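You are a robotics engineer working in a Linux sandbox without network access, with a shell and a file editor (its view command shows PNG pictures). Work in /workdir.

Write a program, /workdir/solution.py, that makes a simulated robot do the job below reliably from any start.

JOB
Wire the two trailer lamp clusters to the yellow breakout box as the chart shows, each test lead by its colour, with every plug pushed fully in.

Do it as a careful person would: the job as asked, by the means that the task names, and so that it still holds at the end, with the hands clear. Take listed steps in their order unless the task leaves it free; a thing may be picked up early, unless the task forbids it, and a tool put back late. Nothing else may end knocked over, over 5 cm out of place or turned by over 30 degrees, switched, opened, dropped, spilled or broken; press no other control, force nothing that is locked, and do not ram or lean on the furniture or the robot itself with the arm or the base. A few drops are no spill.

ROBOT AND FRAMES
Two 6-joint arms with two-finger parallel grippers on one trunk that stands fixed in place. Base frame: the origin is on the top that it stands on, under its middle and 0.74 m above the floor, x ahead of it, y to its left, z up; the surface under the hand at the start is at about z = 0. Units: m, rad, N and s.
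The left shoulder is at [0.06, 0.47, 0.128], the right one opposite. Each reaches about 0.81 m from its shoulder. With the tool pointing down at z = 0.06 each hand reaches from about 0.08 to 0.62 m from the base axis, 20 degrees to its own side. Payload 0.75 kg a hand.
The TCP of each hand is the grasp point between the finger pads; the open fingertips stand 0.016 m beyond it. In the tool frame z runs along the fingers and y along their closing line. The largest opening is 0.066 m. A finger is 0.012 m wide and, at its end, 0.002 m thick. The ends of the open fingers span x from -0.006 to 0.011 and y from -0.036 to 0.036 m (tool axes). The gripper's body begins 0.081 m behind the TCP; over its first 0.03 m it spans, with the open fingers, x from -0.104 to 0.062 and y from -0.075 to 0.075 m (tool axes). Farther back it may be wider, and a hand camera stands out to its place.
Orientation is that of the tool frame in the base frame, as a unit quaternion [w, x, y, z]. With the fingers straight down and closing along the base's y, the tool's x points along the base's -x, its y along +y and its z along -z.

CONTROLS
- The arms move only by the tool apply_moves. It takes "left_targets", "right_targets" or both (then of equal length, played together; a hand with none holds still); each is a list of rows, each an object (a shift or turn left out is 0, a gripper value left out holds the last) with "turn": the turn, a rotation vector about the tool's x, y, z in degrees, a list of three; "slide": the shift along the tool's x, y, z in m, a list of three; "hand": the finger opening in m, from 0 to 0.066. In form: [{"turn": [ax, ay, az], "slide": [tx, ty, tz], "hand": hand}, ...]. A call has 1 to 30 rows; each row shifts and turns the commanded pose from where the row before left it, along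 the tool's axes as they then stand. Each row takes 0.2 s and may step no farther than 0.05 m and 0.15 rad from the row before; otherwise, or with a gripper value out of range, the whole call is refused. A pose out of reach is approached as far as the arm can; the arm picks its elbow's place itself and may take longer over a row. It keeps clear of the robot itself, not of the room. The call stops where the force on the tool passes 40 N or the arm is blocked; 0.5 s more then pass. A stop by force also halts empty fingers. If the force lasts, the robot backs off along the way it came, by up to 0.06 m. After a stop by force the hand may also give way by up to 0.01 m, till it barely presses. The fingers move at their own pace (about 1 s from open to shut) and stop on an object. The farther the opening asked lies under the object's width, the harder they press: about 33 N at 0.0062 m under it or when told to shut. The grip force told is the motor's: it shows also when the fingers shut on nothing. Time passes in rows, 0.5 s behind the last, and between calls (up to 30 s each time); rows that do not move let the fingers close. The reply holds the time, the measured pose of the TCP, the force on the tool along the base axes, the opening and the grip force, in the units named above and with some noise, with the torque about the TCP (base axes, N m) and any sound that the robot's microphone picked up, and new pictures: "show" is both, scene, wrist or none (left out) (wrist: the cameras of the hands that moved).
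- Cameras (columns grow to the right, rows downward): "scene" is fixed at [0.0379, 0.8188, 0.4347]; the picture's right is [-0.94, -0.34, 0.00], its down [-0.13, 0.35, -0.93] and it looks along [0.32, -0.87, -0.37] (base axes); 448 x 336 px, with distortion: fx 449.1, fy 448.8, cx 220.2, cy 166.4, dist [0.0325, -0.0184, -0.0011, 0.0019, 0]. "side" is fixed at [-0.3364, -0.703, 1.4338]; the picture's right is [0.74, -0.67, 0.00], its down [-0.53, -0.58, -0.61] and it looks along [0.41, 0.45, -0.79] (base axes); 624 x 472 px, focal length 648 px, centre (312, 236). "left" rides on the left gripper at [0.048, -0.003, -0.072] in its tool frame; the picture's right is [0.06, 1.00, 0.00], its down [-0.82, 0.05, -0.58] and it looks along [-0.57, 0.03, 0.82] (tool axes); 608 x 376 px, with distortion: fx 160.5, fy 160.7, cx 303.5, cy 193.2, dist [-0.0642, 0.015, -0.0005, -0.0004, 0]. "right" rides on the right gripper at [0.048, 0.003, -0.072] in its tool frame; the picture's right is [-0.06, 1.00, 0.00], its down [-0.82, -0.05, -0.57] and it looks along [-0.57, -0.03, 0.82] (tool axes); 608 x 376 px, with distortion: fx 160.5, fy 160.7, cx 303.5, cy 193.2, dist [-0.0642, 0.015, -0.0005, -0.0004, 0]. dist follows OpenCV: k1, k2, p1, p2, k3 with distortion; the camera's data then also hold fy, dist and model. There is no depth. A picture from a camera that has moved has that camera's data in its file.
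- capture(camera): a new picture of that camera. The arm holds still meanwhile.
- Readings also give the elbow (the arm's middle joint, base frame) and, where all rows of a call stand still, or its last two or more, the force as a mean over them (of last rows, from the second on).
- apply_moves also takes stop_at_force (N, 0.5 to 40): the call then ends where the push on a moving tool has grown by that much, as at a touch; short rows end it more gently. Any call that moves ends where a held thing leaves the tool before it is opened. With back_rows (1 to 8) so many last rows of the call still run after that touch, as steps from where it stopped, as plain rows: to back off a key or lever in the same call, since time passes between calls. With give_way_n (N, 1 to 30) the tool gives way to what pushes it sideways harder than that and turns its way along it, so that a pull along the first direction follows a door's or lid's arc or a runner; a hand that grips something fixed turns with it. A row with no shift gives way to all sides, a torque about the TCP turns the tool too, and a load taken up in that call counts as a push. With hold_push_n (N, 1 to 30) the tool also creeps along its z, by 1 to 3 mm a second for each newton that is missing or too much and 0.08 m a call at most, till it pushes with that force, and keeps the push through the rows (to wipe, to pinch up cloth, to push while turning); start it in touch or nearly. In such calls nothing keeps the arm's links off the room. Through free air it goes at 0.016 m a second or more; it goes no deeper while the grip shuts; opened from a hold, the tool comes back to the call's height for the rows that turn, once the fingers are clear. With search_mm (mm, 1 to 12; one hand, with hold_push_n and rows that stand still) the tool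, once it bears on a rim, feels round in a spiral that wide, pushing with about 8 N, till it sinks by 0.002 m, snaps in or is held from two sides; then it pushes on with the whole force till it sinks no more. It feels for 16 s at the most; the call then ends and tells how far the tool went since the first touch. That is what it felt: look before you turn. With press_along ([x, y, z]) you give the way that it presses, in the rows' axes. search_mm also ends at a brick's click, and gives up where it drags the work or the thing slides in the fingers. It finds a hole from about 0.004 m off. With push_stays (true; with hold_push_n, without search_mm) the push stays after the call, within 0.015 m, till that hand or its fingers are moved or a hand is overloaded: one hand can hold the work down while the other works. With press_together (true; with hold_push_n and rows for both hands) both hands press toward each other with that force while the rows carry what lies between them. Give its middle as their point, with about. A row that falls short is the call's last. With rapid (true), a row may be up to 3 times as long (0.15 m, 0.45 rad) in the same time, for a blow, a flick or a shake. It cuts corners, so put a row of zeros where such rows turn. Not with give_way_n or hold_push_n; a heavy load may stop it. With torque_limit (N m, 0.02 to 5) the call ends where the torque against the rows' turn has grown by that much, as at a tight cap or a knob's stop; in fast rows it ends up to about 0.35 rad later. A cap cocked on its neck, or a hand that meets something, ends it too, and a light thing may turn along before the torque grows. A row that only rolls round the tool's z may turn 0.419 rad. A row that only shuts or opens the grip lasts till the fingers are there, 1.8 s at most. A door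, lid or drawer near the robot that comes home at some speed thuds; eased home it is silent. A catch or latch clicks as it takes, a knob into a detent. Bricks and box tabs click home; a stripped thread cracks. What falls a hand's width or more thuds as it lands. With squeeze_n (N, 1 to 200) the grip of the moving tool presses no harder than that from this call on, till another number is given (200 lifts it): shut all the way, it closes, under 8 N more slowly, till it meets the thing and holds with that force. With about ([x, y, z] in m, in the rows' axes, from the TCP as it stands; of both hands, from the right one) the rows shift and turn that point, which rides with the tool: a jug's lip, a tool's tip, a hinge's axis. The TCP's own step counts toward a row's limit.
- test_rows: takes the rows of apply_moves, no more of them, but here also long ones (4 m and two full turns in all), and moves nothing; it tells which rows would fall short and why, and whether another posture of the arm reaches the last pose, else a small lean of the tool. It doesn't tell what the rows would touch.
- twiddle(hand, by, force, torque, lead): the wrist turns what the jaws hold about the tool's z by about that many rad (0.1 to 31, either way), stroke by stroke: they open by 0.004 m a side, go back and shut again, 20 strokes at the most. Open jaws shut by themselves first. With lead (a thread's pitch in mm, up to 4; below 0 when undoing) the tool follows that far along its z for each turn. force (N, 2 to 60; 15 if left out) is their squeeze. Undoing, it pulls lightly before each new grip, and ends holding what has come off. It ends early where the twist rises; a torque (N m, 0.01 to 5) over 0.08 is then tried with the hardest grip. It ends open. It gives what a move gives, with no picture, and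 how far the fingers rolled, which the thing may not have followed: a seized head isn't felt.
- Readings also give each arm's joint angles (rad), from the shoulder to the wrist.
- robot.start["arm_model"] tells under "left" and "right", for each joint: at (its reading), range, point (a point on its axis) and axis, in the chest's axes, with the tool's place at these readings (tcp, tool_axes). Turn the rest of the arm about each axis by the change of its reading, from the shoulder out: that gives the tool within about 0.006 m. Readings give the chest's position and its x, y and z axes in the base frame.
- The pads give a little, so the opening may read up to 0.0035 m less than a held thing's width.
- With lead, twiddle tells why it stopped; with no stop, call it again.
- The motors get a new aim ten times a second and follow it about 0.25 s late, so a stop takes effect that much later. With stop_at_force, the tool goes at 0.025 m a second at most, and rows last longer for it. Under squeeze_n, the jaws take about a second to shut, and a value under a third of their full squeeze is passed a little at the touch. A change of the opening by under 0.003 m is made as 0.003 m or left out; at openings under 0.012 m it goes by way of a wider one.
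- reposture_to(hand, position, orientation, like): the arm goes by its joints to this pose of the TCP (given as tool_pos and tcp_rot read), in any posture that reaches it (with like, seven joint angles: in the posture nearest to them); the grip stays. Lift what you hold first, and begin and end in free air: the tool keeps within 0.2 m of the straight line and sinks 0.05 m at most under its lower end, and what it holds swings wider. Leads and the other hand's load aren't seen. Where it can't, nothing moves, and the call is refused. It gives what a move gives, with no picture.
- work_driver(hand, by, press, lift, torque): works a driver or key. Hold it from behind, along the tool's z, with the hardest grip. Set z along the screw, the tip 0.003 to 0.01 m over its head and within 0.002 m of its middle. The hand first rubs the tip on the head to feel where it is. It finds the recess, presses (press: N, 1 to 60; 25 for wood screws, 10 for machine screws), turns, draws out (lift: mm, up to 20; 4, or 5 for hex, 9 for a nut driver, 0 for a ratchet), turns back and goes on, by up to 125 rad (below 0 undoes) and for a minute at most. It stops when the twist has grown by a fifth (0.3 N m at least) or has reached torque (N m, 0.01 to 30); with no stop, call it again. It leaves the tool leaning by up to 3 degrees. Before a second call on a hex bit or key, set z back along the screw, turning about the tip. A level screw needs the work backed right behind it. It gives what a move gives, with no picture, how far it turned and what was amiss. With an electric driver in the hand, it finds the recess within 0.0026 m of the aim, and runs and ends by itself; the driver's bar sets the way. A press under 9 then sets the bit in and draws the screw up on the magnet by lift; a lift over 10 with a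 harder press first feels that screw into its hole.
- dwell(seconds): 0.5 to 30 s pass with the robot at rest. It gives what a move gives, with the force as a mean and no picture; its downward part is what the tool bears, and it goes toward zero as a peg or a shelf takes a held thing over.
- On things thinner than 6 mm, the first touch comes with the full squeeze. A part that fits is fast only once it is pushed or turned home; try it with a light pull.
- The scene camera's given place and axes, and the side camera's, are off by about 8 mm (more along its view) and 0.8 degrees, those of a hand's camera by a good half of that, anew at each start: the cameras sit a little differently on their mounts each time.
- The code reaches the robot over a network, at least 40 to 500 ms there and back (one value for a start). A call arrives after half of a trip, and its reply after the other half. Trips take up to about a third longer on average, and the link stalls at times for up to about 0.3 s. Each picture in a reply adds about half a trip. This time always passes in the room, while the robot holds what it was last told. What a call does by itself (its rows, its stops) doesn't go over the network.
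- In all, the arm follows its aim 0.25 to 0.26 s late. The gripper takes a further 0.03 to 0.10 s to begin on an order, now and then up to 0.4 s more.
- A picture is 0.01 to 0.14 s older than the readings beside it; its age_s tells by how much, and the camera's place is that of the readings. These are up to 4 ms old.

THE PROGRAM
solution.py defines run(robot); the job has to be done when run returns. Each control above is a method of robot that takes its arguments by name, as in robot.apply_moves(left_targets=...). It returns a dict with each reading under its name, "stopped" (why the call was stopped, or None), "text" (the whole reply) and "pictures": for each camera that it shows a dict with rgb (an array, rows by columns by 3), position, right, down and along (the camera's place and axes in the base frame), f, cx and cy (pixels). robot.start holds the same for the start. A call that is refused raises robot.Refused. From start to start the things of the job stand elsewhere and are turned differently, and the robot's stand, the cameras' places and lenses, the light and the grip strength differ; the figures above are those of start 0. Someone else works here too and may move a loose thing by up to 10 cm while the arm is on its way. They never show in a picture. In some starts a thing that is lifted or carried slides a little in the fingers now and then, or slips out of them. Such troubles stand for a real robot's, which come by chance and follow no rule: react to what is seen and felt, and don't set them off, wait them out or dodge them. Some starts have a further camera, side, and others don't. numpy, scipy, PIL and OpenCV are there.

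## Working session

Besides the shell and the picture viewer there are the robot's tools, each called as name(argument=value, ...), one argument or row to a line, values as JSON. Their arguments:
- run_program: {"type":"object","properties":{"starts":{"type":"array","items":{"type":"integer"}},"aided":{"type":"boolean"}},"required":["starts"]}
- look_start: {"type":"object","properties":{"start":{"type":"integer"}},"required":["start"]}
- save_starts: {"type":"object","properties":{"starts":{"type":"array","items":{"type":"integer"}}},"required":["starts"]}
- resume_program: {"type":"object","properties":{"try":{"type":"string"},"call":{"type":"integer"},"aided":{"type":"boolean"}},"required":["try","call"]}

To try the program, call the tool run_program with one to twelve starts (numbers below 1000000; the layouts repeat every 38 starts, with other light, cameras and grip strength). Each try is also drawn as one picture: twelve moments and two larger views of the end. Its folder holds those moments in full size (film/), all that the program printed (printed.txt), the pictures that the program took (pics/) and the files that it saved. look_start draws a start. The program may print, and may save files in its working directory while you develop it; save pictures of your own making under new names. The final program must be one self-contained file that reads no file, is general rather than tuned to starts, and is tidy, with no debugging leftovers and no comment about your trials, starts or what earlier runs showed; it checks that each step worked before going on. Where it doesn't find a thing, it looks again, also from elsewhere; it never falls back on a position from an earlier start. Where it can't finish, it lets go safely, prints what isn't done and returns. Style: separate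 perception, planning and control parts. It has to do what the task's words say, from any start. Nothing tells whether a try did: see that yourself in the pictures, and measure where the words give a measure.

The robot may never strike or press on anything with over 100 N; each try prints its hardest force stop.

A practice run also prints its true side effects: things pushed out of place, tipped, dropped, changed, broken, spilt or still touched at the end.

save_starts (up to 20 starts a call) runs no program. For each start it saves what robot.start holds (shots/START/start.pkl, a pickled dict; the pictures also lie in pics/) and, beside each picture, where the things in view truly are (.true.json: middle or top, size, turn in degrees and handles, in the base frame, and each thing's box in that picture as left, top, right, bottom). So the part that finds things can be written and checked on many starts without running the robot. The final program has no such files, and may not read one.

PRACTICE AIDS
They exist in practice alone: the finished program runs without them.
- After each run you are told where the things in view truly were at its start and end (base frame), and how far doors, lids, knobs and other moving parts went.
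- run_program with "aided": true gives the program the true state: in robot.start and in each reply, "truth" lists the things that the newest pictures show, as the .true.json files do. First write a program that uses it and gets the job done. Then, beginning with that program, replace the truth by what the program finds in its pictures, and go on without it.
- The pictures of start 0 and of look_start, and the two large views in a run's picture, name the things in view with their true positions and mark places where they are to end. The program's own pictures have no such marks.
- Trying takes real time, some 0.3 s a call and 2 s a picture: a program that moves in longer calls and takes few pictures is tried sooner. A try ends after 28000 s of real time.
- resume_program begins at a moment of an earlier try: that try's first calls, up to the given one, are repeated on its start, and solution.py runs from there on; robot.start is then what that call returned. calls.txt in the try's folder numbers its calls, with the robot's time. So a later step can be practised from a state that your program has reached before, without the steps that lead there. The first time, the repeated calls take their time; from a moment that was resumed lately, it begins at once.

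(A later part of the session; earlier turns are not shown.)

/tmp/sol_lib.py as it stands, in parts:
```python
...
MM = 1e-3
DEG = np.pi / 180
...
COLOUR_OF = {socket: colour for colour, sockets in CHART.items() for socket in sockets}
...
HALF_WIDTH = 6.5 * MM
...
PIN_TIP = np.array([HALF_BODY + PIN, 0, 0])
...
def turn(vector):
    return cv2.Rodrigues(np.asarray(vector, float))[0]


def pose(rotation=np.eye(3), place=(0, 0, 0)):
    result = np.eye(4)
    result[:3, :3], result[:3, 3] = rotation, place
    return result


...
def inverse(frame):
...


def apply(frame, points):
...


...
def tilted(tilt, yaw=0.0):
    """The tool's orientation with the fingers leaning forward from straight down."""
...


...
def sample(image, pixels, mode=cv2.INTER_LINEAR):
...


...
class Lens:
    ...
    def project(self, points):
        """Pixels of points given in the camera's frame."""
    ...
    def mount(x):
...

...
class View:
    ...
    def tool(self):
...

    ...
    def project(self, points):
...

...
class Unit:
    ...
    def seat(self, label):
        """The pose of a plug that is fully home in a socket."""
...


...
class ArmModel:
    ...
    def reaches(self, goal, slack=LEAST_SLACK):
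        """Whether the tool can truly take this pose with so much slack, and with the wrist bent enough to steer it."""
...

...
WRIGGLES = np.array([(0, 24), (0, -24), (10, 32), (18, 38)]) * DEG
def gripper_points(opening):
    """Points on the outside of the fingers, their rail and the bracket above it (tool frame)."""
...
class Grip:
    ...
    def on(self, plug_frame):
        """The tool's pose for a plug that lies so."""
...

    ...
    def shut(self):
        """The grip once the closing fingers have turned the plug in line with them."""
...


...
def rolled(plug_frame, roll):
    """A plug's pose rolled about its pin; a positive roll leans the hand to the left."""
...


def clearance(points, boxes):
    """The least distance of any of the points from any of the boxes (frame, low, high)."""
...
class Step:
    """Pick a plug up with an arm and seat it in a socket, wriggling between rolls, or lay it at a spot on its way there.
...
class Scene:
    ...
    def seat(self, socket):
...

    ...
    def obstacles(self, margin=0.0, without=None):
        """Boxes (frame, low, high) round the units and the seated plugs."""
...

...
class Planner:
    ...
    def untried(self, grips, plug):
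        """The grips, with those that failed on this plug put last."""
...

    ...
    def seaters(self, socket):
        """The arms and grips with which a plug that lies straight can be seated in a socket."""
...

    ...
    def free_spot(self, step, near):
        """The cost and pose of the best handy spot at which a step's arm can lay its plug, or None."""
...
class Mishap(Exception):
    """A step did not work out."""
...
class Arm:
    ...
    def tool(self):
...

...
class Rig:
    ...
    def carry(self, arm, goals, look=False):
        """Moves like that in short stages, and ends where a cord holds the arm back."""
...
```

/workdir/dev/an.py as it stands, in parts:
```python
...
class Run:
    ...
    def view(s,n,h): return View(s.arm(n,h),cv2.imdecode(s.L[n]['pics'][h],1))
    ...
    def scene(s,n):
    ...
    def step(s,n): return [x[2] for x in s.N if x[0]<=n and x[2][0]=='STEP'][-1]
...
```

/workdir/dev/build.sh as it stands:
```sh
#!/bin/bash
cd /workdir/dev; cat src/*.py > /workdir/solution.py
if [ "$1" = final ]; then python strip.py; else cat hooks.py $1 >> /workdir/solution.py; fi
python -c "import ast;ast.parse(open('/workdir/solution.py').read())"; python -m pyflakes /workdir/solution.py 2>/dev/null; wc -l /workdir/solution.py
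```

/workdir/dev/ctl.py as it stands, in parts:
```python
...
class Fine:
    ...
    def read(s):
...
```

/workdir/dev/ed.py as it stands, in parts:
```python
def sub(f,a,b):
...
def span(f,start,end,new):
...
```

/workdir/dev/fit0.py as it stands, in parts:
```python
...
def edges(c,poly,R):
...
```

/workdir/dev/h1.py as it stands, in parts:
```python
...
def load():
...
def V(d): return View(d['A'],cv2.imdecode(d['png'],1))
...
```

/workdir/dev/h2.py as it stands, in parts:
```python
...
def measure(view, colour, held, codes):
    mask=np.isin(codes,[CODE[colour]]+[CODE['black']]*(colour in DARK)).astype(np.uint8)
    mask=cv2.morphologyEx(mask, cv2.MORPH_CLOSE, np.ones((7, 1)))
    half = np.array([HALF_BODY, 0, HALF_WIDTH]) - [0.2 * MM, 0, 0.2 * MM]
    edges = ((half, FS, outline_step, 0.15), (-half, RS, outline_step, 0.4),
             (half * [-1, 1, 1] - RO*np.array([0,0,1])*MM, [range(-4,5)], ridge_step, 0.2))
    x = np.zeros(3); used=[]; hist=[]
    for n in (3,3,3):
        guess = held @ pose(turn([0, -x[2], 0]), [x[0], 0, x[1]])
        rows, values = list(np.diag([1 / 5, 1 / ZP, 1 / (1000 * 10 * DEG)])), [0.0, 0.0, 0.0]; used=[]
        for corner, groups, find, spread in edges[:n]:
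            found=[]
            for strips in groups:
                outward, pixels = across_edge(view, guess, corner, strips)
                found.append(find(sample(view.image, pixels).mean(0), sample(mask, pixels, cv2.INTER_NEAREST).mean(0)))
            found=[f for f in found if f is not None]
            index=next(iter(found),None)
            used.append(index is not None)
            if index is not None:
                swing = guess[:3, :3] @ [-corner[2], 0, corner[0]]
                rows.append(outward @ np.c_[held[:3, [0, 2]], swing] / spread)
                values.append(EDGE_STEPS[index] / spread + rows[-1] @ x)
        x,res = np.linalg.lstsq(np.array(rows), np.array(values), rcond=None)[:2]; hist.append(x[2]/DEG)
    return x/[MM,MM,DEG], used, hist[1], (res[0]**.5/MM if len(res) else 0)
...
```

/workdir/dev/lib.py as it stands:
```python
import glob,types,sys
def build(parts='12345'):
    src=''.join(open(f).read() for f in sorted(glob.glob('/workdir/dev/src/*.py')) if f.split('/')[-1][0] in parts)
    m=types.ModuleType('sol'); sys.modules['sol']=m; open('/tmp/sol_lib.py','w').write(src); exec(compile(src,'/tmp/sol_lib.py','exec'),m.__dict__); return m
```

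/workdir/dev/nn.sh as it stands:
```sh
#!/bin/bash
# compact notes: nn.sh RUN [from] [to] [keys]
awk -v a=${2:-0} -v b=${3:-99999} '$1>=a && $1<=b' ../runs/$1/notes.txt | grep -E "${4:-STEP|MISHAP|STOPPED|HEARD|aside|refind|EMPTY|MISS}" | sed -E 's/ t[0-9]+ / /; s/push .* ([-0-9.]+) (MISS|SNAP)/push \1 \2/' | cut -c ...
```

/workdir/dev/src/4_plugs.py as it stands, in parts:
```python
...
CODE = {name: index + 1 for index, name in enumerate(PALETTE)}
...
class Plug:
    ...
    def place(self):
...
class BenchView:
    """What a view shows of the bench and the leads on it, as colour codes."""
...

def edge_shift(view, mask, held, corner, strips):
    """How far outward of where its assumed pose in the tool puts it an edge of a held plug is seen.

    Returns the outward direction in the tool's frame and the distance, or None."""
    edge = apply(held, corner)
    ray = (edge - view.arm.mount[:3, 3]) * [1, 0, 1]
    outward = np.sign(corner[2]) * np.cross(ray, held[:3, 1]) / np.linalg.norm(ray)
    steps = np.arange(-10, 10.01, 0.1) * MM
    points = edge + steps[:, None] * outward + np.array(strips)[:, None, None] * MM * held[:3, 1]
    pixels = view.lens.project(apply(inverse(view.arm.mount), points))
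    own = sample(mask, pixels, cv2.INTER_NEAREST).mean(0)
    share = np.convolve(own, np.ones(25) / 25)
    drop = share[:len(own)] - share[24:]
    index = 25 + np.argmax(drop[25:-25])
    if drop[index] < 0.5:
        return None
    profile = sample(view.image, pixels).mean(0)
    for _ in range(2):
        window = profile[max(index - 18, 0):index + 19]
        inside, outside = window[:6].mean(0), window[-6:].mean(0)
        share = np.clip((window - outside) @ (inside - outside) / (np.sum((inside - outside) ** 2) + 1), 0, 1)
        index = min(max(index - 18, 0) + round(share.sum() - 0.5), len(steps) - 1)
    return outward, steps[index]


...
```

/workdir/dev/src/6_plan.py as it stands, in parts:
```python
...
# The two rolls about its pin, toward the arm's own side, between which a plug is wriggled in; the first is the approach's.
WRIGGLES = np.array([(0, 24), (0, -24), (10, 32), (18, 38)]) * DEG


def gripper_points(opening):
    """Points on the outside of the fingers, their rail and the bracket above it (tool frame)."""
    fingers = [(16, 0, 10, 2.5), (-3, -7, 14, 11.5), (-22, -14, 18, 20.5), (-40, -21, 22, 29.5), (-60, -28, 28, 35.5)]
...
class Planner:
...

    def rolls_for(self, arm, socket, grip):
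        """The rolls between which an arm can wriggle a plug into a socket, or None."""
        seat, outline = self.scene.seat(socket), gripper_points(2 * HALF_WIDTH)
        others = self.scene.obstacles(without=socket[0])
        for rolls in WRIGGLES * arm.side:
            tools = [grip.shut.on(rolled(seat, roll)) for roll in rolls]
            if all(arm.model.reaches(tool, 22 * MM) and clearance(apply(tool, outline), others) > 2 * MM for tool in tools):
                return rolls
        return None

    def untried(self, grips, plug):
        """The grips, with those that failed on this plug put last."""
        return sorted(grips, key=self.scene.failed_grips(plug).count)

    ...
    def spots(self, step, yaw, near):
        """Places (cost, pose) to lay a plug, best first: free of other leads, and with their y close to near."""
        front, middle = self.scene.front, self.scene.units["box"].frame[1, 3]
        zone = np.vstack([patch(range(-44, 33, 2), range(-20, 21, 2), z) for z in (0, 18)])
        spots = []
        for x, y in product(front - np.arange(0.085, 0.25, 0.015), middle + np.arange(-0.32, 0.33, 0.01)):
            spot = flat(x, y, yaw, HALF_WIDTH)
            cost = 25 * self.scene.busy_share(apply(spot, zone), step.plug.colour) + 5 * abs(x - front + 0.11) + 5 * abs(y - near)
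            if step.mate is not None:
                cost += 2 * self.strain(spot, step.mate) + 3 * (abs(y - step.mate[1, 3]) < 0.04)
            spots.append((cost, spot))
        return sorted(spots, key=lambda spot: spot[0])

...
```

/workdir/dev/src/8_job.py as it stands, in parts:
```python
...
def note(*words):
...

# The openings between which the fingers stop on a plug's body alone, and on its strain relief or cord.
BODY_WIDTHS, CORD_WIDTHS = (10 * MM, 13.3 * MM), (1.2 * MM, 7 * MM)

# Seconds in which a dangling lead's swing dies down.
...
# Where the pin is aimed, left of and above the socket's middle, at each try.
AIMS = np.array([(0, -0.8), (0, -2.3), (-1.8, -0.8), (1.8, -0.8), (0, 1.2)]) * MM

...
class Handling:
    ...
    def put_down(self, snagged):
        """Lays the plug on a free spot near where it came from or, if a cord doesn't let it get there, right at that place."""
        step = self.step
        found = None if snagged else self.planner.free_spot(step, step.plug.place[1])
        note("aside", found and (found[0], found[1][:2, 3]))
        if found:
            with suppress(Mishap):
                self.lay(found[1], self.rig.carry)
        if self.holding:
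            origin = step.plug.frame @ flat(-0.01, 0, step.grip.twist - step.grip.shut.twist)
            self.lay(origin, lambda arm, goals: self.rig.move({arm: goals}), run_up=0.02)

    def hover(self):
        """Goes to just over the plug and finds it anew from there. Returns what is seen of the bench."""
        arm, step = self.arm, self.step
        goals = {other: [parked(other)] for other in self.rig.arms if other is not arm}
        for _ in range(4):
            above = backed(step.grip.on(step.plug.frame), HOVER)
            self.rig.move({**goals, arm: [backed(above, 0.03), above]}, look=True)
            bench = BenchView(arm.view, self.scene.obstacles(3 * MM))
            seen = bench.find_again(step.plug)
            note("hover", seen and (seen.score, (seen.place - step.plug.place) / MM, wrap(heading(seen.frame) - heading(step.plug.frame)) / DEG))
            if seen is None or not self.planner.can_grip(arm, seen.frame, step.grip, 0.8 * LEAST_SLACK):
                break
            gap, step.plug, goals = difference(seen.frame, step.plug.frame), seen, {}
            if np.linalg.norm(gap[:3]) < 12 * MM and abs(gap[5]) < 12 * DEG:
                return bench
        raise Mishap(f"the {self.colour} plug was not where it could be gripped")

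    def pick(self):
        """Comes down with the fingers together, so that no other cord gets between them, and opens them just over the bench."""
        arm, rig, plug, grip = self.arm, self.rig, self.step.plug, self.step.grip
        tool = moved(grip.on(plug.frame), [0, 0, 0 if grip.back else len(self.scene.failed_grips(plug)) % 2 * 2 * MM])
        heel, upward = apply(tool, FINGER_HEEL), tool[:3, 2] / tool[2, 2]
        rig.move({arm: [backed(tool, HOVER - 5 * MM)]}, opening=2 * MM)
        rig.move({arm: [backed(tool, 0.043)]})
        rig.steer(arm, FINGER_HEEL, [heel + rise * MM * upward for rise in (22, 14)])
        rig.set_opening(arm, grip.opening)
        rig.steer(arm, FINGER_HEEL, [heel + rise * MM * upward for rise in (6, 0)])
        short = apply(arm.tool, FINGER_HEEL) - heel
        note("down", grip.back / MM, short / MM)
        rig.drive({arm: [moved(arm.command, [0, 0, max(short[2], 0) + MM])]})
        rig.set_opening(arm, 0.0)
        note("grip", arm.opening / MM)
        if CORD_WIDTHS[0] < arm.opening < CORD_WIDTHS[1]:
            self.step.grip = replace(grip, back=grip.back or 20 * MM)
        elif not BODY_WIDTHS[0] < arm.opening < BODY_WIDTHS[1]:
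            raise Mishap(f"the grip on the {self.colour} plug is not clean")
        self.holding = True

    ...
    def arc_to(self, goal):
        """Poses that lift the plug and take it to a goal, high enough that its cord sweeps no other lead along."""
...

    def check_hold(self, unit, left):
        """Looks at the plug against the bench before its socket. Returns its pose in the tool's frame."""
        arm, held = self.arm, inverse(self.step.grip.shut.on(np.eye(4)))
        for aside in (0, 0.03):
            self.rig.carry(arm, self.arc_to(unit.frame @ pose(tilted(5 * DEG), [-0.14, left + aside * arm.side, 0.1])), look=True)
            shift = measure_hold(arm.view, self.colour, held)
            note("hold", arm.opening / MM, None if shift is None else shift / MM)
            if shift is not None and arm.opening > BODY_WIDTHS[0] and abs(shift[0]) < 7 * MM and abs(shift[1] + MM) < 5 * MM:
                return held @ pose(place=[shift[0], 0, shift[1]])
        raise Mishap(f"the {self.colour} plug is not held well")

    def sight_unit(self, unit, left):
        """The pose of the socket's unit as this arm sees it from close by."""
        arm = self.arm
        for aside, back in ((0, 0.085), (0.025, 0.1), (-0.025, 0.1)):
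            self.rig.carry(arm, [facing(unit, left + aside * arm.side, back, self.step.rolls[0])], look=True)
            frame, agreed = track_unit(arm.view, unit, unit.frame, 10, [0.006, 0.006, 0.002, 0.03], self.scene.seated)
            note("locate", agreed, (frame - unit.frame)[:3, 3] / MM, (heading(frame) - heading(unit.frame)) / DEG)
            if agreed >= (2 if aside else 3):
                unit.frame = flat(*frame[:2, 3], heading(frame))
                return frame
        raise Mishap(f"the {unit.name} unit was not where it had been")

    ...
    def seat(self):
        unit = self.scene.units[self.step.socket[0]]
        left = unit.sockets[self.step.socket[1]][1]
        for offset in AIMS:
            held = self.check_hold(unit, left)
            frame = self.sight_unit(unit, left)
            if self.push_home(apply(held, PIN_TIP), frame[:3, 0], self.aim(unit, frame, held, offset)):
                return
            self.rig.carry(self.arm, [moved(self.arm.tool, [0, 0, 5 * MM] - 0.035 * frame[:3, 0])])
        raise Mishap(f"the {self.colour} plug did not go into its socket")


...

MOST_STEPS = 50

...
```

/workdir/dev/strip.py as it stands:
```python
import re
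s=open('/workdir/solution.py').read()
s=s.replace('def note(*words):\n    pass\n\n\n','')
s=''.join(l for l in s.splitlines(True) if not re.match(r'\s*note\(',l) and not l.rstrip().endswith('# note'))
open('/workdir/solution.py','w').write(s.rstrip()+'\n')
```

```bash
cd /workdir/dev; sed -i 's/half = np.array(\[HALF_BODY, 0, HALF_WIDTH\]) - \[0.2 \* MM, 0, 0.2 \* MM\]/half = np.array([HALF_BODY, 0, HALF_WIDTH]) - [IN * MM, 0, IN * MM]/; s/^RO=0.2;/IN=0.2; RO=0.2;/' h2.py; for x in "IN=0.35;RO=0.2" "IN=0.4;RO=0.2" "IN=0.35;RO=0.0"; do echo $x; X=$x python h4.py; echo; done; X="IN=0.35;RO=0.2" python h2.py; echo; for f in /workdir/runs/03[78]*/notes.txt; do echo -n "$(basename $(dirname $f)): "; grep MISHAP $f | cut -d' ' -f4- | sed 's/the //; s/ plug//; s/did not go into its socket/NOGO/; s/grip on the//; s/is not clean/UNCLEAN/; s/is not held well/HELD/; s/was not where it could be gripped/HOVER/' | tr '\n' ';'; echo; done
```

```text
IN=0.35;RO=0.2
-30 -4 26 z old [-4.51 -3.86 -2.92 -2.37 -0.23] new [-2.94  0.05  0.91  1.32  2.04] x [ 2.56 -2.5 ] [5.13 7.54] p 1.9
-4 3 349 z old [-0.53  0.21  0.7   1.2   1.92] new [-0.62 -0.05  0.36  0.81  1.65] x [-1.46 -2.14] [4.16 4.17] p 1.3
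3 8 38 z old [-0.05  0.5   1.    1.49  2.24] new [-1.12 -0.3   0.15  0.68  1.23] x [ 0.8  -0.67] [4.97 5.4 ] p 0.8
8 30 17 z old [1.94 2.58 3.78 7.28 8.37] new [-0.71  0.09  0.41  0.94  1.43] x [4.76 2.85] [3.62 1.65] p -1.5
yellow [0.2  0.24] [0.81 0.65] | blue [0.92 0.44] [0.7 0.7] | black [1.11 0.89] [0.74 1.18] | brown [0.54 0.15] [0.67 0.71] | red [0.82 0.42] [0.68 0.73] | 
IN=0.4;RO=0.2
-30 -4 26 z old [-4.51 -3.86 -2.92 -2.37 -0.23] new [-2.77 -0.21  0.72  1.06  1.77] x [ 2.56 -1.99] [5.13 7.4 ] p 1.9
-4 3 348 z old [-0.53  0.21  0.69  1.2   1.92] new [-0.9  -0.23  0.16  0.62  1.42] x [-1.47 -1.9 ] [4.16 4.17] p 1.3
3 8 38 z old [-0.05  0.5   1.    1.49  2.24] new [-1.37 -0.5  -0.03  0.38  0.97] x [ 0.8  -0.44] [4.97 5.36] p 1.0
8 30 17 z old [1.94 2.58 3.78 7.28 8.37] new [-0.7  -0.2   0.28  0.68  1.25] x [4.76 3.18] [3.62 1.69] p -1.6
yellow [0.2  0.03] [0.81 0.68] | blue [0.92 0.24] [0.7  0.69] | black [1.1  0.66] [0.74 1.26] | brown [ 0.54 -0.08] [0.67 0.72] | red [0.82 0.2 ] [0.68 0.72] | 
IN=0.35;RO=0.0
-30 -4 24 z old [-4.43 -3.68 -2.87 -2.27  0.02] new [-4.61  0.33  1.08  1.41  2.14] x [ 2.62 -2.63] [5.33 7.69] p 2.4
-4 3 350 z old [-0.53  0.21  0.7   1.22  1.92] new [-0.73 -0.1   0.33  0.81  1.63] x [-1.46 -2.45] [4.15 4.18] p 1.8
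3 8 38 z old [-0.05  0.5   1.    1.49  2.24] new [-1.29 -0.33  0.05  0.6   1.13] x [ 0.8  -0.86] [4.97 5.44] p 1.4
8 30 16 z old [1.93 2.55 3.65 7.37 8.39] new [-0.85  0.04  0.37  0.77  1.34] x [4.92 2.58] [3.73 1.64] p -1.1
yellow [0.2  0.18] [0.81 0.66] | blue [0.92 0.41] [0.7  0.69] | black [1.11 0.84] [0.73 1.1 ] | brown [0.54 0.11] [0.67 0.71] | red [0.82 0.38] [0.68 0.73] | 
yellow 100 [0.99, 1.0, 1.0] [-2.5 -1.6  0.8  1.7  2.3  2.6  2.8] [-0.6  0.9  1.7  2.2  2.6] [0.6 1.3 3.2]
blue 124 [0.98, 0.99, 0.98] [-4.  -3.6  0.1  1.1  2.   2.7  3. ] [-3.7  0.1  1.2  2.1  3.3] [1.  2.4 3.7]
black 135 [0.97, 1.0, 1.0] [-5.9 -2.4 -1.3  0.8  1.7  5.1 21.6] [-2.2 -1.1  0.7  1.8  3.7] [1.  2.6 6.8]
brown 157 [0.97, 0.99, 0.97] [-1.1  0.   0.6  1.2  2.3 15.2 16.2] [-0.1  0.5  1.2  2.3 26.1] [1.2 3.2 6.8]
red 97 [1.0, 1.0, 1.0] [-2.3  0.3  0.7  1.4  2.   2.2  2.5] [-0.6  0.7  1.4  2.   2.2] [0.7 1.5 1.7]
green 116 [0.97, 0.99, 0.99] [-16.7 -13.8  -2.9   2.2  10.9  14.4  15.4]
bla -49:29 r3.1 011 | bla -49:32 r3.4 011 | bro -20:24 r4.4 110 | bro -20:15 r4.6 010 | bro -15:0 r8.7 111 | bro -15:0 r2.5 111 | bro -15:1 r8.8 111 | bro -15:2 r4.0 111 | bro -15:17 r3.2 110 | bro -15:-4 r7.9 111 | bro -14:-4 r5.1 111 | bro -14:-13 r1.4 111 | bro -14:-12 r1.4 111 | bro -14:-9 r3.2 111 | bro -14:-12 r1.4 111 | bro -14:-8 r3.2 111 | bro -14:-12 r1.3 111 | bro -14:-8 r3.5 111 | bro -14:-9 r3.7 111 | bla -14:8 r11.1 111 | bro -14:-3 r3.5 111 | bro -14:23 r4.1 110 | bro -11:-10 r4.1 111 | bro -11:-10 r4.1 111 | bro -10:-8 r1.4 111 | bro -9:-8 r1.4 111 | bla -9:-7 r1.7 111 | bla -9:-8 r1.1 111 | bla -9:-9 r1.8 111 | bla -9:-7 r1.7 111 | bro -9:-7 r1.2 111 | bro -9:-7 r1.3 111 | bro -9:-7 r1.5 111 | bro -8:-7 r1.5 111 | bro -8:-8 r1.3 111 | yel -4:-3 r0.3 011 | bro -1:-1 r0.3 011 | bla 0:-6 r2.9 111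 | bla 1:24 r2.8 011 | bla 1:3 r0.3 011 | bla 7:12 r4.1 111 | bla 22:38 r8.8 111 | 
yellow 99 rejected 3; blue 115 rejected 4; black 107 rejected 6; brown 121 rejected 7; red 97 rejected 0; green 116 rejected 9; 
037_start12:  brown UNCLEAN; brown UNCLEAN;
037_start13: green HELD;
037_start15: a pose was out of reach;a cord is caught; brown UNCLEAN;green HELD; brown UNCLEAN;a cord is caught;a cord is caught; brown UNCLEAN;brown HOVER;brown HOVER; brown UNCLEAN;
037_start16: a cord is caught;
037_start17: a pose was out of reach;
037_start18: a pose was out of reach;
037_start19: 
037_start22: 
037_start23: stopped in row 1 (right hand): held thing left the tool; the commanded pose is now the measured one;
037_start24: brown HELD;
037_start29: a cord is caught;blue HELD;blue HELD;
037_start3: a cord is caught;green HELD;a cord is caught;brown HELD;
038_start16: black NOGO;black NOGO;black HELD;black NOGO; black UNCLEAN; black UNCLEAN; black UNCLEAN; black UNCLEAN;black HELD;
038_start18: a pose was out of reach;
038_start23: yellow HOVER; yellow UNCLEAN; yellow UNCLEAN;green HELD;
038_start24: brown HELD;black HELD;
038_start29: black HELD;a cord is caught;green HELD;
038_start30: 
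038_start31: blue HELD;
038_start35: brown NOGO;brown HELD;brown NOGO; brown UNCLEAN;brown HELD; brown UNCLEAN; brown UNCLEAN; brown UNCLEAN; brown UNCLEAN;brown HELD;brown NOGO;
038_start36: brown HOVER; brown UNCLEAN;brown HELD; brown UNCLEAN; brown UNCLEAN;brown HELD;brown HOVER;brown HELD;brown HOVER;brown HOVER;brown HELD;brown HOVER;brown HELD; brown UNCLEAN;blue HELD;red HOVER;a cord is caught;a cord is caught; red UNCLEAN; red UNCLEAN;stopped in row 1 (right hand): held thing left the tool; the commanded pose is now the measured one;a pose was out of reach;
038_start37: 
```

```bash
cd /workdir/dev; for f in /workdir/runs/03[5678]*/notes.txt; do s=$(grep -B1 "not clean" $f | grep " grip [0-9]" | awk '{printf "%s:%s ",$1,$4}'); [ -n "$s" ] && echo "$(basename $(dirname $f)): $s"; done; ./nn.sh 038_start36 60 620 'STEP|grip|hold|MISHAP|aside|landed' 150
```

```text
035_start22: 569:1.8 
035_start34: 563:1.5 
035_start8: 709:0 
037_start12: 96:1.7 112:1.7 
037_start15: 56:0 629:15.6 849:15.6 872:0 
038_start16: 673:16.9 689:16.9 705:16.9 745:17 
038_start23: 436:17 451:16.9 
038_start35: 436:16.4 506:16.1 524:16.4 540:16.1 555:15.7 
038_start36: 124:0 235:16.6 250:0 552:0 1335:16.8 1354:16.9 
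81 STEP brown right (right,TAIL) (0.376,0.17) 8 (38,40,0) (-0,24) -19.3 0 False
83 MISHAP the brown plug was not where it could be gripped
85 STEP brown left (right,TAIL) (0.374,0.174) 0 (30,0,0) (to,(0.312,-0.082)) -12.4 0 False
95 grip 11.8
114 STEP brown right (right,TAIL) (0.31,-0.0815) 3 (30,0,0) (-0,-24) -19 0.0481 False
124 grip 0
127 MISHAP the grip on the brown plug is not clean
129 STEP brown right (right,TAIL) (0.341,-0.065) 6 (30,0,0) (-0,-24) -16.2 0.191 False
139 grip 12.2
145 hold 12 (5.31,1.37)
210 hold 11.8 None
211 hold 11.8 None
211 aside (0.309,(0.372,-0.082))
223 MISHAP the brown plug is not held well
225 STEP brown left (right,TAIL) (0.346,-0.0755) -122 (30,20,0) (to,(0.312,-0.082)) -12.6 0 False
235 grip 16.6
238 MISHAP the grip on the brown plug is not clean
240 STEP brown right (right,TAIL) (0.345,-0.0864) -110 (15,20,0) (to,(0.342,-0.162)) -12.9 0 False
250 grip 0
253 MISHAP the grip on the brown plug is not clean
255 STEP brown right (right,TAIL) (0.342,-0.0829) -113 (30,40,0) (-0,-24) -11.3 0 False
265 grip 11.8
271 hold 11.8 (-5.3,-1.15)
295 hold 11.8 (-5.29,-1.15)
317 hold 11.8 (-5.45,-1.19)
340 hold 11.8 (-5.64,-1.22)
363 hold 11.8 (-7.64,-1.6)
364 hold 11.8 None
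364 aside (0.278,(0.372,-0.072))
375 MISHAP the brown plug is not held well
377 STEP brown right (right,TAIL) (0.357,-0.0816) -54 (38,0,0) (-0,24) -12 0 False
379 MISHAP the brown plug was not where it could be gripped
381 STEP brown right (right,TAIL) (0.355,-0.08) -55 (38,20,0) (-0,24) -9.63 0.00104 False
392 grip 11.7
399 hold 11.7 None
400 hold 11.7 None
400 aside (0.554,(0.342,-0.162))
411 MISHAP the brown plug is not held well
413 STEP brown right (right,TAIL) (0.337,-0.176) 70 (30,0,0) (-0,-24) -19.9 0.00313 False
415 MISHAP the brown plug was not where it could be gripped
417 STEP brown right (right,TAIL) (0.337,-0.176) 69 (38,0,0) (-0,24) -17.7 0.0125 False
419 MISHAP the brown plug was not where it could be gripped
421 STEP brown right (right,TAIL) (0.336,-0.177) 70 (15,0,0) (to,(0.297,-0.182)) -12.6 0 False
432 grip 11.8
447 STEP brown right (right,TAIL) (0.313,-0.189) 35 (30,0,0) (-0,-24) -20 0 False
460 grip 11.8
466 hold 11.8 (11.8,3.37)
467 hold 11.8 (11.7,3.32)
467 aside (0.343,(0.282,-0.182))
481 MISHAP the brown plug is not held well
483 STEP brown right (right,TAIL) (0.29,-0.189) 24 (38,0,0) (-0,24) -18 0 False
486 MISHAP the brown plug was not where it could be gripped
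488 STEP brown right (right,TAIL) (0.291,-0.189) 23 (15,0,0) (to,(0.327,-0.212)) -12.6 0 False
499 grip 11.8
511 STEP brown right (right,TAIL) (0.327,-0.213) 26 (30,0,0) (-0,-24) -20 0 False
522 grip 11.8
527 hold 11.8 (11.7,3.32)
528 hold 11.8 (12.3,3.51)
528 aside (0.262,(0.297,-0.212))
539 MISHAP the brown plug is not held well
541 STEP brown right (right,TAIL) (0.312,-0.213) 19 (38,0,0) (-0,24) -18 0 False
552 grip 0
556 MISHAP the grip on the brown plug is not clean
558 STEP brown right (right,TAIL) (0.334,-0.184) 32 (30,-20,0) (-0,-24) -17.2 0.023 False
568 grip 11.8
572 hold 11.8 (-2.08,-0.483)
616 STEP black left (left,TAIL) (0.359,0.136) -79 (30,0,0) (0,-24) 0.809 0.0355 (0.342,0.158)
```

```bash
cd /workdir/dev; mkdir -p old038; cp src/*.py old038/; cat ed.py; cat > e.py <<'EOF'
from ed import *
s=open('src/4_plugs.py').read()
s=s[:s.index('def edge_shift')]+'''# Distances outward of an edge of a held plug at which it is looked for.
EDGE_STEPS = np.arange(-11, 11.01, 0.1) * MM


def find_outline(profile, own):
    """The index at which a profile of colours passes from the plug to what lies behind it, or None."""
    share = np.convolve(own, np.ones(25) / 25)
    drop = share[:len(own)] - share[24:]
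    index = 25 + np.argmax(drop[25:-25])
    if drop[index] < 0.5:
        return None
    for _ in range(2):
        window = profile[max(index - 18, 0):index + 19]
        inside, outside = window[:6].mean(0), window[-6:].mean(0)
        share = np.clip((window - outside) @ (inside - outside) / (np.sum((inside - outside) ** 2) + 1), 0, 1)
        index = min(max(index - 18, 0) + round(share.sum() - 0.5), len(own) - 1)
    return index


def find_highlight(profile, own):
    """The index at which a profile of colours crosses a bright line on the plug, or None."""
    light = np.log(profile.mean(1) + 8)
    over_top, over_rear = light[12:-12] - light[24:], light[12:-12] - light[:-24]
    ridge = np.minimum(over_top + 0.3 * over_rear, 4 * over_rear + 0.05) * (np.convolve(own, np.ones(25) / 25, "valid") > 0.6)
    return 12 + ridge.argmax() if ridge.max() > 0.08 else None


# The front top, rear top and rear bottom edges of a plug, all in mm: where each lies, the sets of strips
# across it that are tried (clear of the pin and the cord), what it looks like, and how exactly it is found.
PLUG_EDGES = (((12.6, 0, 6.1), [(-4, -3, 3, 4)], find_outline, 0.15),
              ((-12.6, 0, 5.7), [range(-4, 5)], find_highlight, 0.2),
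              ((-12.6, 0, -6.1), [(-5.2, -4.6, 4.6, 5.2), (-5.2, -4.6), (4.6, 5.2)], find_outline, 0.4))


def edge_shift(view, mask, held, corner, strip_sets, find):
    """How far outward of where its assumed pose in the tool puts it an edge of a held plug is seen.

    Returns the outward direction in the tool's frame and the distance, or None."""
    edge = apply(held, corner)
    ray = (edge - view.arm.mount[:3, 3]) * [1, 0, 1]
    outward = np.sign(corner[2]) * np.cross(ray, held[:3, 1]) / np.linalg.norm(ray)
    for strips in strip_sets:
        points = edge + EDGE_STEPS[:, None] * outward + np.array(strips)[:, None, None] * MM * held[:3, 1]
        pixels = view.lens.project(apply(inverse(view.arm.mount), points))
        index = find(sample(view.image, pixels).mean(0), sample(mask, pixels, cv2.INTER_NEAREST).mean(0))
        if index is not None:
            return outward, EDGE_STEPS[index]
    return None


def slipped(held, ahead, above, pitch):
    """A plug's pose, shifted along its own axes and with its pin turned up."""
    return held @ pose(turn([0, -pitch, 0]), [ahead, 0, above])


def measure_hold(view, colour, held):
    """How a held plug has slipped (ahead, above, pitch) from its assumed pose in the tool, or None if that isn't seen clearly."""
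    shades = [CODE[colour], CODE["black"]] if colour == "brown" else [CODE[colour]]
    mask = np.isin(BenchView(view, []).all_codes, shades).astype(np.uint8)
    mask = cv2.morphologyEx(mask, cv2.MORPH_CLOSE, np.ones((7, 1)))
    slip = np.zeros(3)
    for _ in range(3):
        guess, missing = slipped(held, *slip), []
        rows, values = list(np.diag(1 / np.array([5 * MM, 2 * MM, 10 * DEG]))), [0.0, 0.0, 0.0]
        for corner, strip_sets, find, spread in PLUG_EDGES:
            seen = edge_shift(view, mask, guess, np.array(corner) * MM, strip_sets, find)
            missing.append(seen is None)
            if seen:
                swing = guess[:3, :3] @ [-corner[2] * MM, 0, corner[0] * MM]
                rows.append(seen[0] @ np.c_[held[:3, [0, 2]], swing] / (spread * MM))
                values.append(seen[1] / (spread * MM) + rows[-1] @ slip)
        slip = np.linalg.lstsq(rows, values, rcond=None)[0]
    return None if any(missing[:2]) or np.linalg.norm(rows @ slip - values) > 4.2 else slip


'''
open('src/4_plugs.py','w').write(s)
span('8_job','    def check_hold(','    def sight_unit(','''    def check_hold(self, unit, left):
        """Looks at the plug against the bench before its socket. Returns its pose in the tool's frame.

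        Some of its pitch is left for the socket to turn out, where making up for it would take the hand to the lamps."""
        arm, grip = self.arm, self.step.grip
        held = inverse(grip.shut.on(np.eye(4)))
        for aside in (0, 0.03):
            self.rig.carry(arm, self.arc_to(unit.frame @ pose(tilted(5 * DEG), [-0.14, left + aside * arm.side, 0.1])), look=True)
            slip = measure_hold(arm.view, self.colour, held)
            note("hold", arm.opening / MM, None if slip is None else slip / [MM, MM, DEG])
            if slip is not None and arm.opening > BODY_WIDTHS[0] and np.all(abs(slip) < MOST_SLIP):
                rest = slip[2] - grip.tilt + np.clip(grip.tilt - slip[2], *SEATING_TILTS)
                return slipped(held, *slip) @ pose(place=PIN_TIP) @ pose(turn([0, rest, 0])) @ pose(place=-PIN_TIP)
        raise Mishap(f"the {self.colour} plug is not held well")

''')
sub('8_job','''# The openings between which the fingers stop on a plug's body alone, and on its strain relief or cord.
BODY_WIDTHS, CORD_WIDTHS = (10 * MM, 13.3 * MM), (1.2 * MM, 7 * MM)
''','''# The openings between which the fingers stop on a plug's body alone, on its strain relief or cord, and across its edges.
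BODY_WIDTHS, CORD_WIDTHS, EDGE_WIDTHS = (10 * MM, 13.3 * MM), (1.2 * MM, 7 * MM), (15.4 * MM, 17.5 * MM)

# How far a plug may have slipped in the fingers (ahead, above, pitch), and between which leans they can seat it.
MOST_SLIP = np.array([7.5 * MM, 6 * MM, 16 * DEG])
SEATING_TILTS = (22 * DEG, 44 * DEG)
''')
sub('8_job','AIMS = np.array([(0, -0.8), (0, -2.3), (-1.8, -0.8), (1.8, -0.8), (0, 1.2)]) * MM','AIMS = np.array([(0, -0.3), (0, -1.8), (-1.8, -0.3), (1.8, -0.3), (0, 1.6)]) * MM')
sub('8_job','''        elif not BODY_WIDTHS[0] < arm.opening < BODY_WIDTHS[1]:
            raise''','''        elif not BODY_WIDTHS[0] < arm.opening < BODY_WIDTHS[1]:
            self.holding = EDGE_WIDTHS[0] < arm.opening < EDGE_WIDTHS[1]
            raise''')
sub('8_job','''"""Lays the plug on a free spot near where it came from or, if a cord doesn't let it get there, right at that place."""''','''"""Lays the plug on a free spot near the hand or, if a cord doesn't let it get there, where it came from."""''')
sub('8_job','self.planner.free_spot(step, step.plug.place[1])','self.planner.free_spot(step, self.arm.tool[1, 3])')
sub('8_job','MOST_STEPS = 50','MOST_STEPS = 100')
sub('6_plan','3 * (abs(y - step.mate[1, 3]) < 0.04)','3 * np.clip(2 - abs(y - step.mate[1, 3]) / 0.045, 0, 1)')
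EOF
python e.py; ./build.sh; cat > h5.py <<'EOF'
from h1 import *
D=load(); out=[]
for d in D[::6]:
    x=measure_hold(V(d),d['colour'],d['held']); out.append(None if x is None else x/[MM,MM,DEG])
    if x is not None and d['t'] is not None and abs(d['t'][2])>5: print(d['t'][2].round(),out[-1],end=' ')
ok=np.array([o for o in out if o is not None]); print(len(out),len(ok),np.percentile(ok,[1,5,25,50,75,95,99],axis=0).T)
EOF
python h5.py
```

```text
def sub(f,a,b):
    f='/workdir/dev/src/'+f+'.py'; s=open(f).read(); assert s.count(a)==1,(f,s.count(a),a); open(f,'w').write(s.replace(a,b))
def span(f,start,end,new):
    f='/workdir/dev/src/'+f+'.py'; s=open(f).read(); assert s.count(start)==1,(f,start,s.count(start)); i=s.index(start); j=s.index(end,i+1) if end else len(s); open(f,'w').write(s[:i]+new+s[j:])
1931 /workdir/solution.py
6.0 [ 0.3 -0.1  6.8] -9.0 [ 2.7 -0.6 -8.7] 20.0 [-4.8 -0.7 16.7] 5.0 [-1.4 -0.5  5.7] 14.0 [-5.8  4.  14.3] 10.0 [-2.4 -1.   8.6] -9.0 [ 4.8 -0.4 -9.1] 26.0 [-2.5 -2.1 22.6] -9.0 [ 3.4 -0.8 -7.3] -14.0 [-12.8   1.9  -9.4] -7.0 [ 3.4 -1.4 -5.4] -14.0 [ -2.1  -0.5 -13.1] 8.0 [ 4.9 -0.2  7.9] 122 116 [[-7.9 -4.8 -1.7 -0.2  1.3  5.   9.4]
 [-2.7 -2.  -1.1 -0.4  0.4  1.2  3.7]
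 [-9.4 -5.7  0.9  1.8  2.4 11.3 17.7]]
```

```bash
cd /workdir/dev; cat > e.py <<'EOF'
from ed import *
span('6_plan','    def rolls_for(','    def untried(','''    def can_wriggle(self, arm, socket, grip, rolls):
        outline, others = gripper_points(2 * HALF_WIDTH), self.scene.obstacles(without=socket[0])
        tools = [grip.shut.on(rolled(self.scene.seat(socket), roll)) for roll in rolls]
        return all(arm.model.reaches(tool, 22 * MM) and clearance(apply(tool, outline), others) > 2 * MM for tool in tools)

    def rolls_for(self, arm, socket, grip):
        """The rolls between which an arm can wriggle a plug into a socket, or None."""
        return next((rolls for rolls in WRIGGLES * arm.side if self.can_wriggle(arm, socket, grip, rolls)), None)

    def pitch_left(self, step, pitch):
        """How much of a plug's pitch in the fingers is left at its socket, once they lean against it as far as they can."""
        for tilt in np.maximum(step.grip.tilt - pitch * np.array([1, 0.7, 0.4]), LEAST_SEATING_TILT):
            if self.can_wriggle(step.arm, step.socket, replace(step.grip, tilt=tilt), step.rolls):
                return pitch + tilt - step.grip.tilt
        return pitch

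''')
sub('6_plan','''WRIGGLES = np.array([(0, 24), (0, -24), (10, 32), (18, 38)]) * DEG
''','''WRIGGLES = np.array([(0, 24), (0, -24), (10, 32), (18, 38)]) * DEG

# With the fingers more upright than this at a socket, the gripper would meet the lamps' lenses.
LEAST_SEATING_TILT = 22 * DEG
''')
span('8_job','    def check_hold(','    def sight_unit(','''    def check_hold(self, unit, left):
        """Looks at the plug against the bench before its socket. Returns the pose in the tool's frame by which to aim it."""
        arm, held = self.arm, inverse(self.step.grip.shut.on(np.eye(4)))
        for aside in (0, 0.03):
            self.rig.carry(arm, self.arc_to(unit.frame @ pose(tilted(5 * DEG), [-0.14, left + aside * arm.side, 0.1])), look=True)
            slip = measure_hold(arm.view, self.colour, held)
            note("hold", arm.opening / MM, None if slip is None else slip / [MM, MM, DEG])
            if slip is None or arm.opening < BODY_WIDTHS[0]:
                continue
            askew = self.planner.pitch_left(self.step, slip[2])
            if np.all(np.abs([*slip[:2], askew]) < MOST_SLIP):
                return slipped(held, *slip) @ pose(turn([0, askew, 0]), PIN_TIP) @ pose(place=-PIN_TIP)
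        raise Mishap(f"the {self.colour} plug is not held well")

''')
sub('8_job','''# How far a plug may have slipped in the fingers (ahead, above, pitch), and between which leans they can seat it.
MOST_SLIP = np.array([7.5 * MM, 6 * MM, 16 * DEG])
SEATING_TILTS = (22 * DEG, 44 * DEG)
''','''# How far ahead and above a plug may have slipped in the fingers, and how far askew it may meet its socket.
MOST_SLIP = np.array([7.5 * MM, 6 * MM, 7.5 * DEG])
''')
EOF
python e.py; ./build.sh; cat > t9.py <<'EOF'
from an import *
R=Run('038_start37'); n=300; sc=R.scene(n); sc.seated=set(); arms=[R.arm(n,h) for h in('left','right')]; P=Planner(sc,arms)
for sock in COLOUR_OF:
    for arm,grip in P.seaters(sock):
        st=Step(None,sock,None,arm,grip,P.rolls_for(arm,sock,grip))
        print(sock,arm.name[0],round(grip.tilt/DEG),np.array([P.pitch_left(st,p*DEG)/DEG for p in(-20,-14,-8,-3,2,8,14)]).round())
EOF
python t9.py
```

```text
1938 /workdir/solution.py
('box', 'L') l 30 [-0.  0.  0.  0.  0.  0.  6.]
('box', 'L') l 38 [0. 0. 0. 0. 0. 0. 0.]
('left', 'TURN') l 30 [-0.  0.  0.  0.  0.  0.  6.]
('left', 'TURN') l 38 [0. 0. 0. 0. 0. 0. 0.]
('box', '54G') l 30 [-0.  0.  0.  0.  0.  0.  6.]
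('box', '54G') l 38 [0. 0. 0. 0. 0. 0. 0.]
('box', '54G') r 30 [-0.  0.  0.  0.  0.  0.  6.]
('box', '54G') r 38 [ 0.  0.  0.  0.  0.  5. 14.]
('left', 'FOG') l 30 [-0.  0.  0.  0.  0.  0.  6.]
('left', 'FOG') l 38 [0. 0. 0. 0. 0. 0. 0.]
('box', '58L') l 30 [-0.  0.  0.  0.  0.  2.  8.]
('box', '58L') l 38 [0. 0. 0. 0. 0. 0. 0.]
('left', 'TAIL') l 30 [-0.  0.  0.  0.  0.  0.  6.]
('left', 'TAIL') l 38 [0. 0. 0. 0. 0. 0. 0.]
('box', '58R') l 30 [-0.  0.  0.  0.  0.  5. 14.]
('box', '58R') l 38 [0. 0. 0. 0. 0. 0. 4.]
('box', '58R') r 30 [-0.  0.  0.  0.  0.  0.  6.]
('box', '58R') r 38 [0. 0. 0. 0. 0. 0. 0.]
('right', 'TAIL') r 30 [-0.  0.  0.  0.  0.  0.  6.]
('right', 'TAIL') r 38 [0. 0. 0. 0. 2. 8. 0.]
('box', '54') l 30 [-0.  0.  0.  0.  0.  0.  6.]
('box', '54') l 38 [0. 0. 0. 0. 0. 0. 0.]
('box', '54') r 30 [-0.  0.  0.  0.  0.  0.  6.]
('box', '54') r 38 [ 0.  0.  0.  0.  0.  5. 14.]
('right', 'STOP') l 38 [ 0.  0.  0.  0.  0.  5. 14.]
('right', 'STOP') r 30 [-0.  0.  0.  0.  0.  0.  6.]
('right', 'STOP') r 38 [0. 0. 0. 0. 0. 0. 0.]
('box', 'R') l 30 [-0.  0.  0.  0.  0.  0.  6.]
('box', 'R') l 38 [0. 0. 0. 0. 0. 0. 0.]
('box', 'R') r 30 [-0.  0.  0.  0.  0.  0.  6.]
('box', 'R') r 38 [0. 0. 0. 0. 0. 0. 0.]
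('right', 'TURN') r 30 [-0.  0.  0.  0.  0.  0.  6.]
('right', 'TURN') r 38 [0. 0. 0. 0. 0. 0. 0.]
```

```bash
cd /workdir/dev; cat > e.py <<'EOF'
from ed import *
sub('6_plan','np.maximum(step.grip.tilt - pitch * np.array([1, 0.7, 0.4]), LEAST_SEATING_TILT)','np.clip(step.grip.tilt - pitch * np.array([1, 0.7, 0.4]), *SEATING_TILTS)')
sub('6_plan','''# With the fingers more upright than this at a socket, the gripper would meet the lamps' lenses.
LEAST_SEATING_TILT = 22 * DEG''','''# Beyond these leans at a socket, the gripper would come too near the lamps' lenses or the bench.
SEATING_TILTS = (22 * DEG, 50 * DEG)''')
EOF
python e.py; ./build.sh
```

```text
1938 /workdir/solution.py
```

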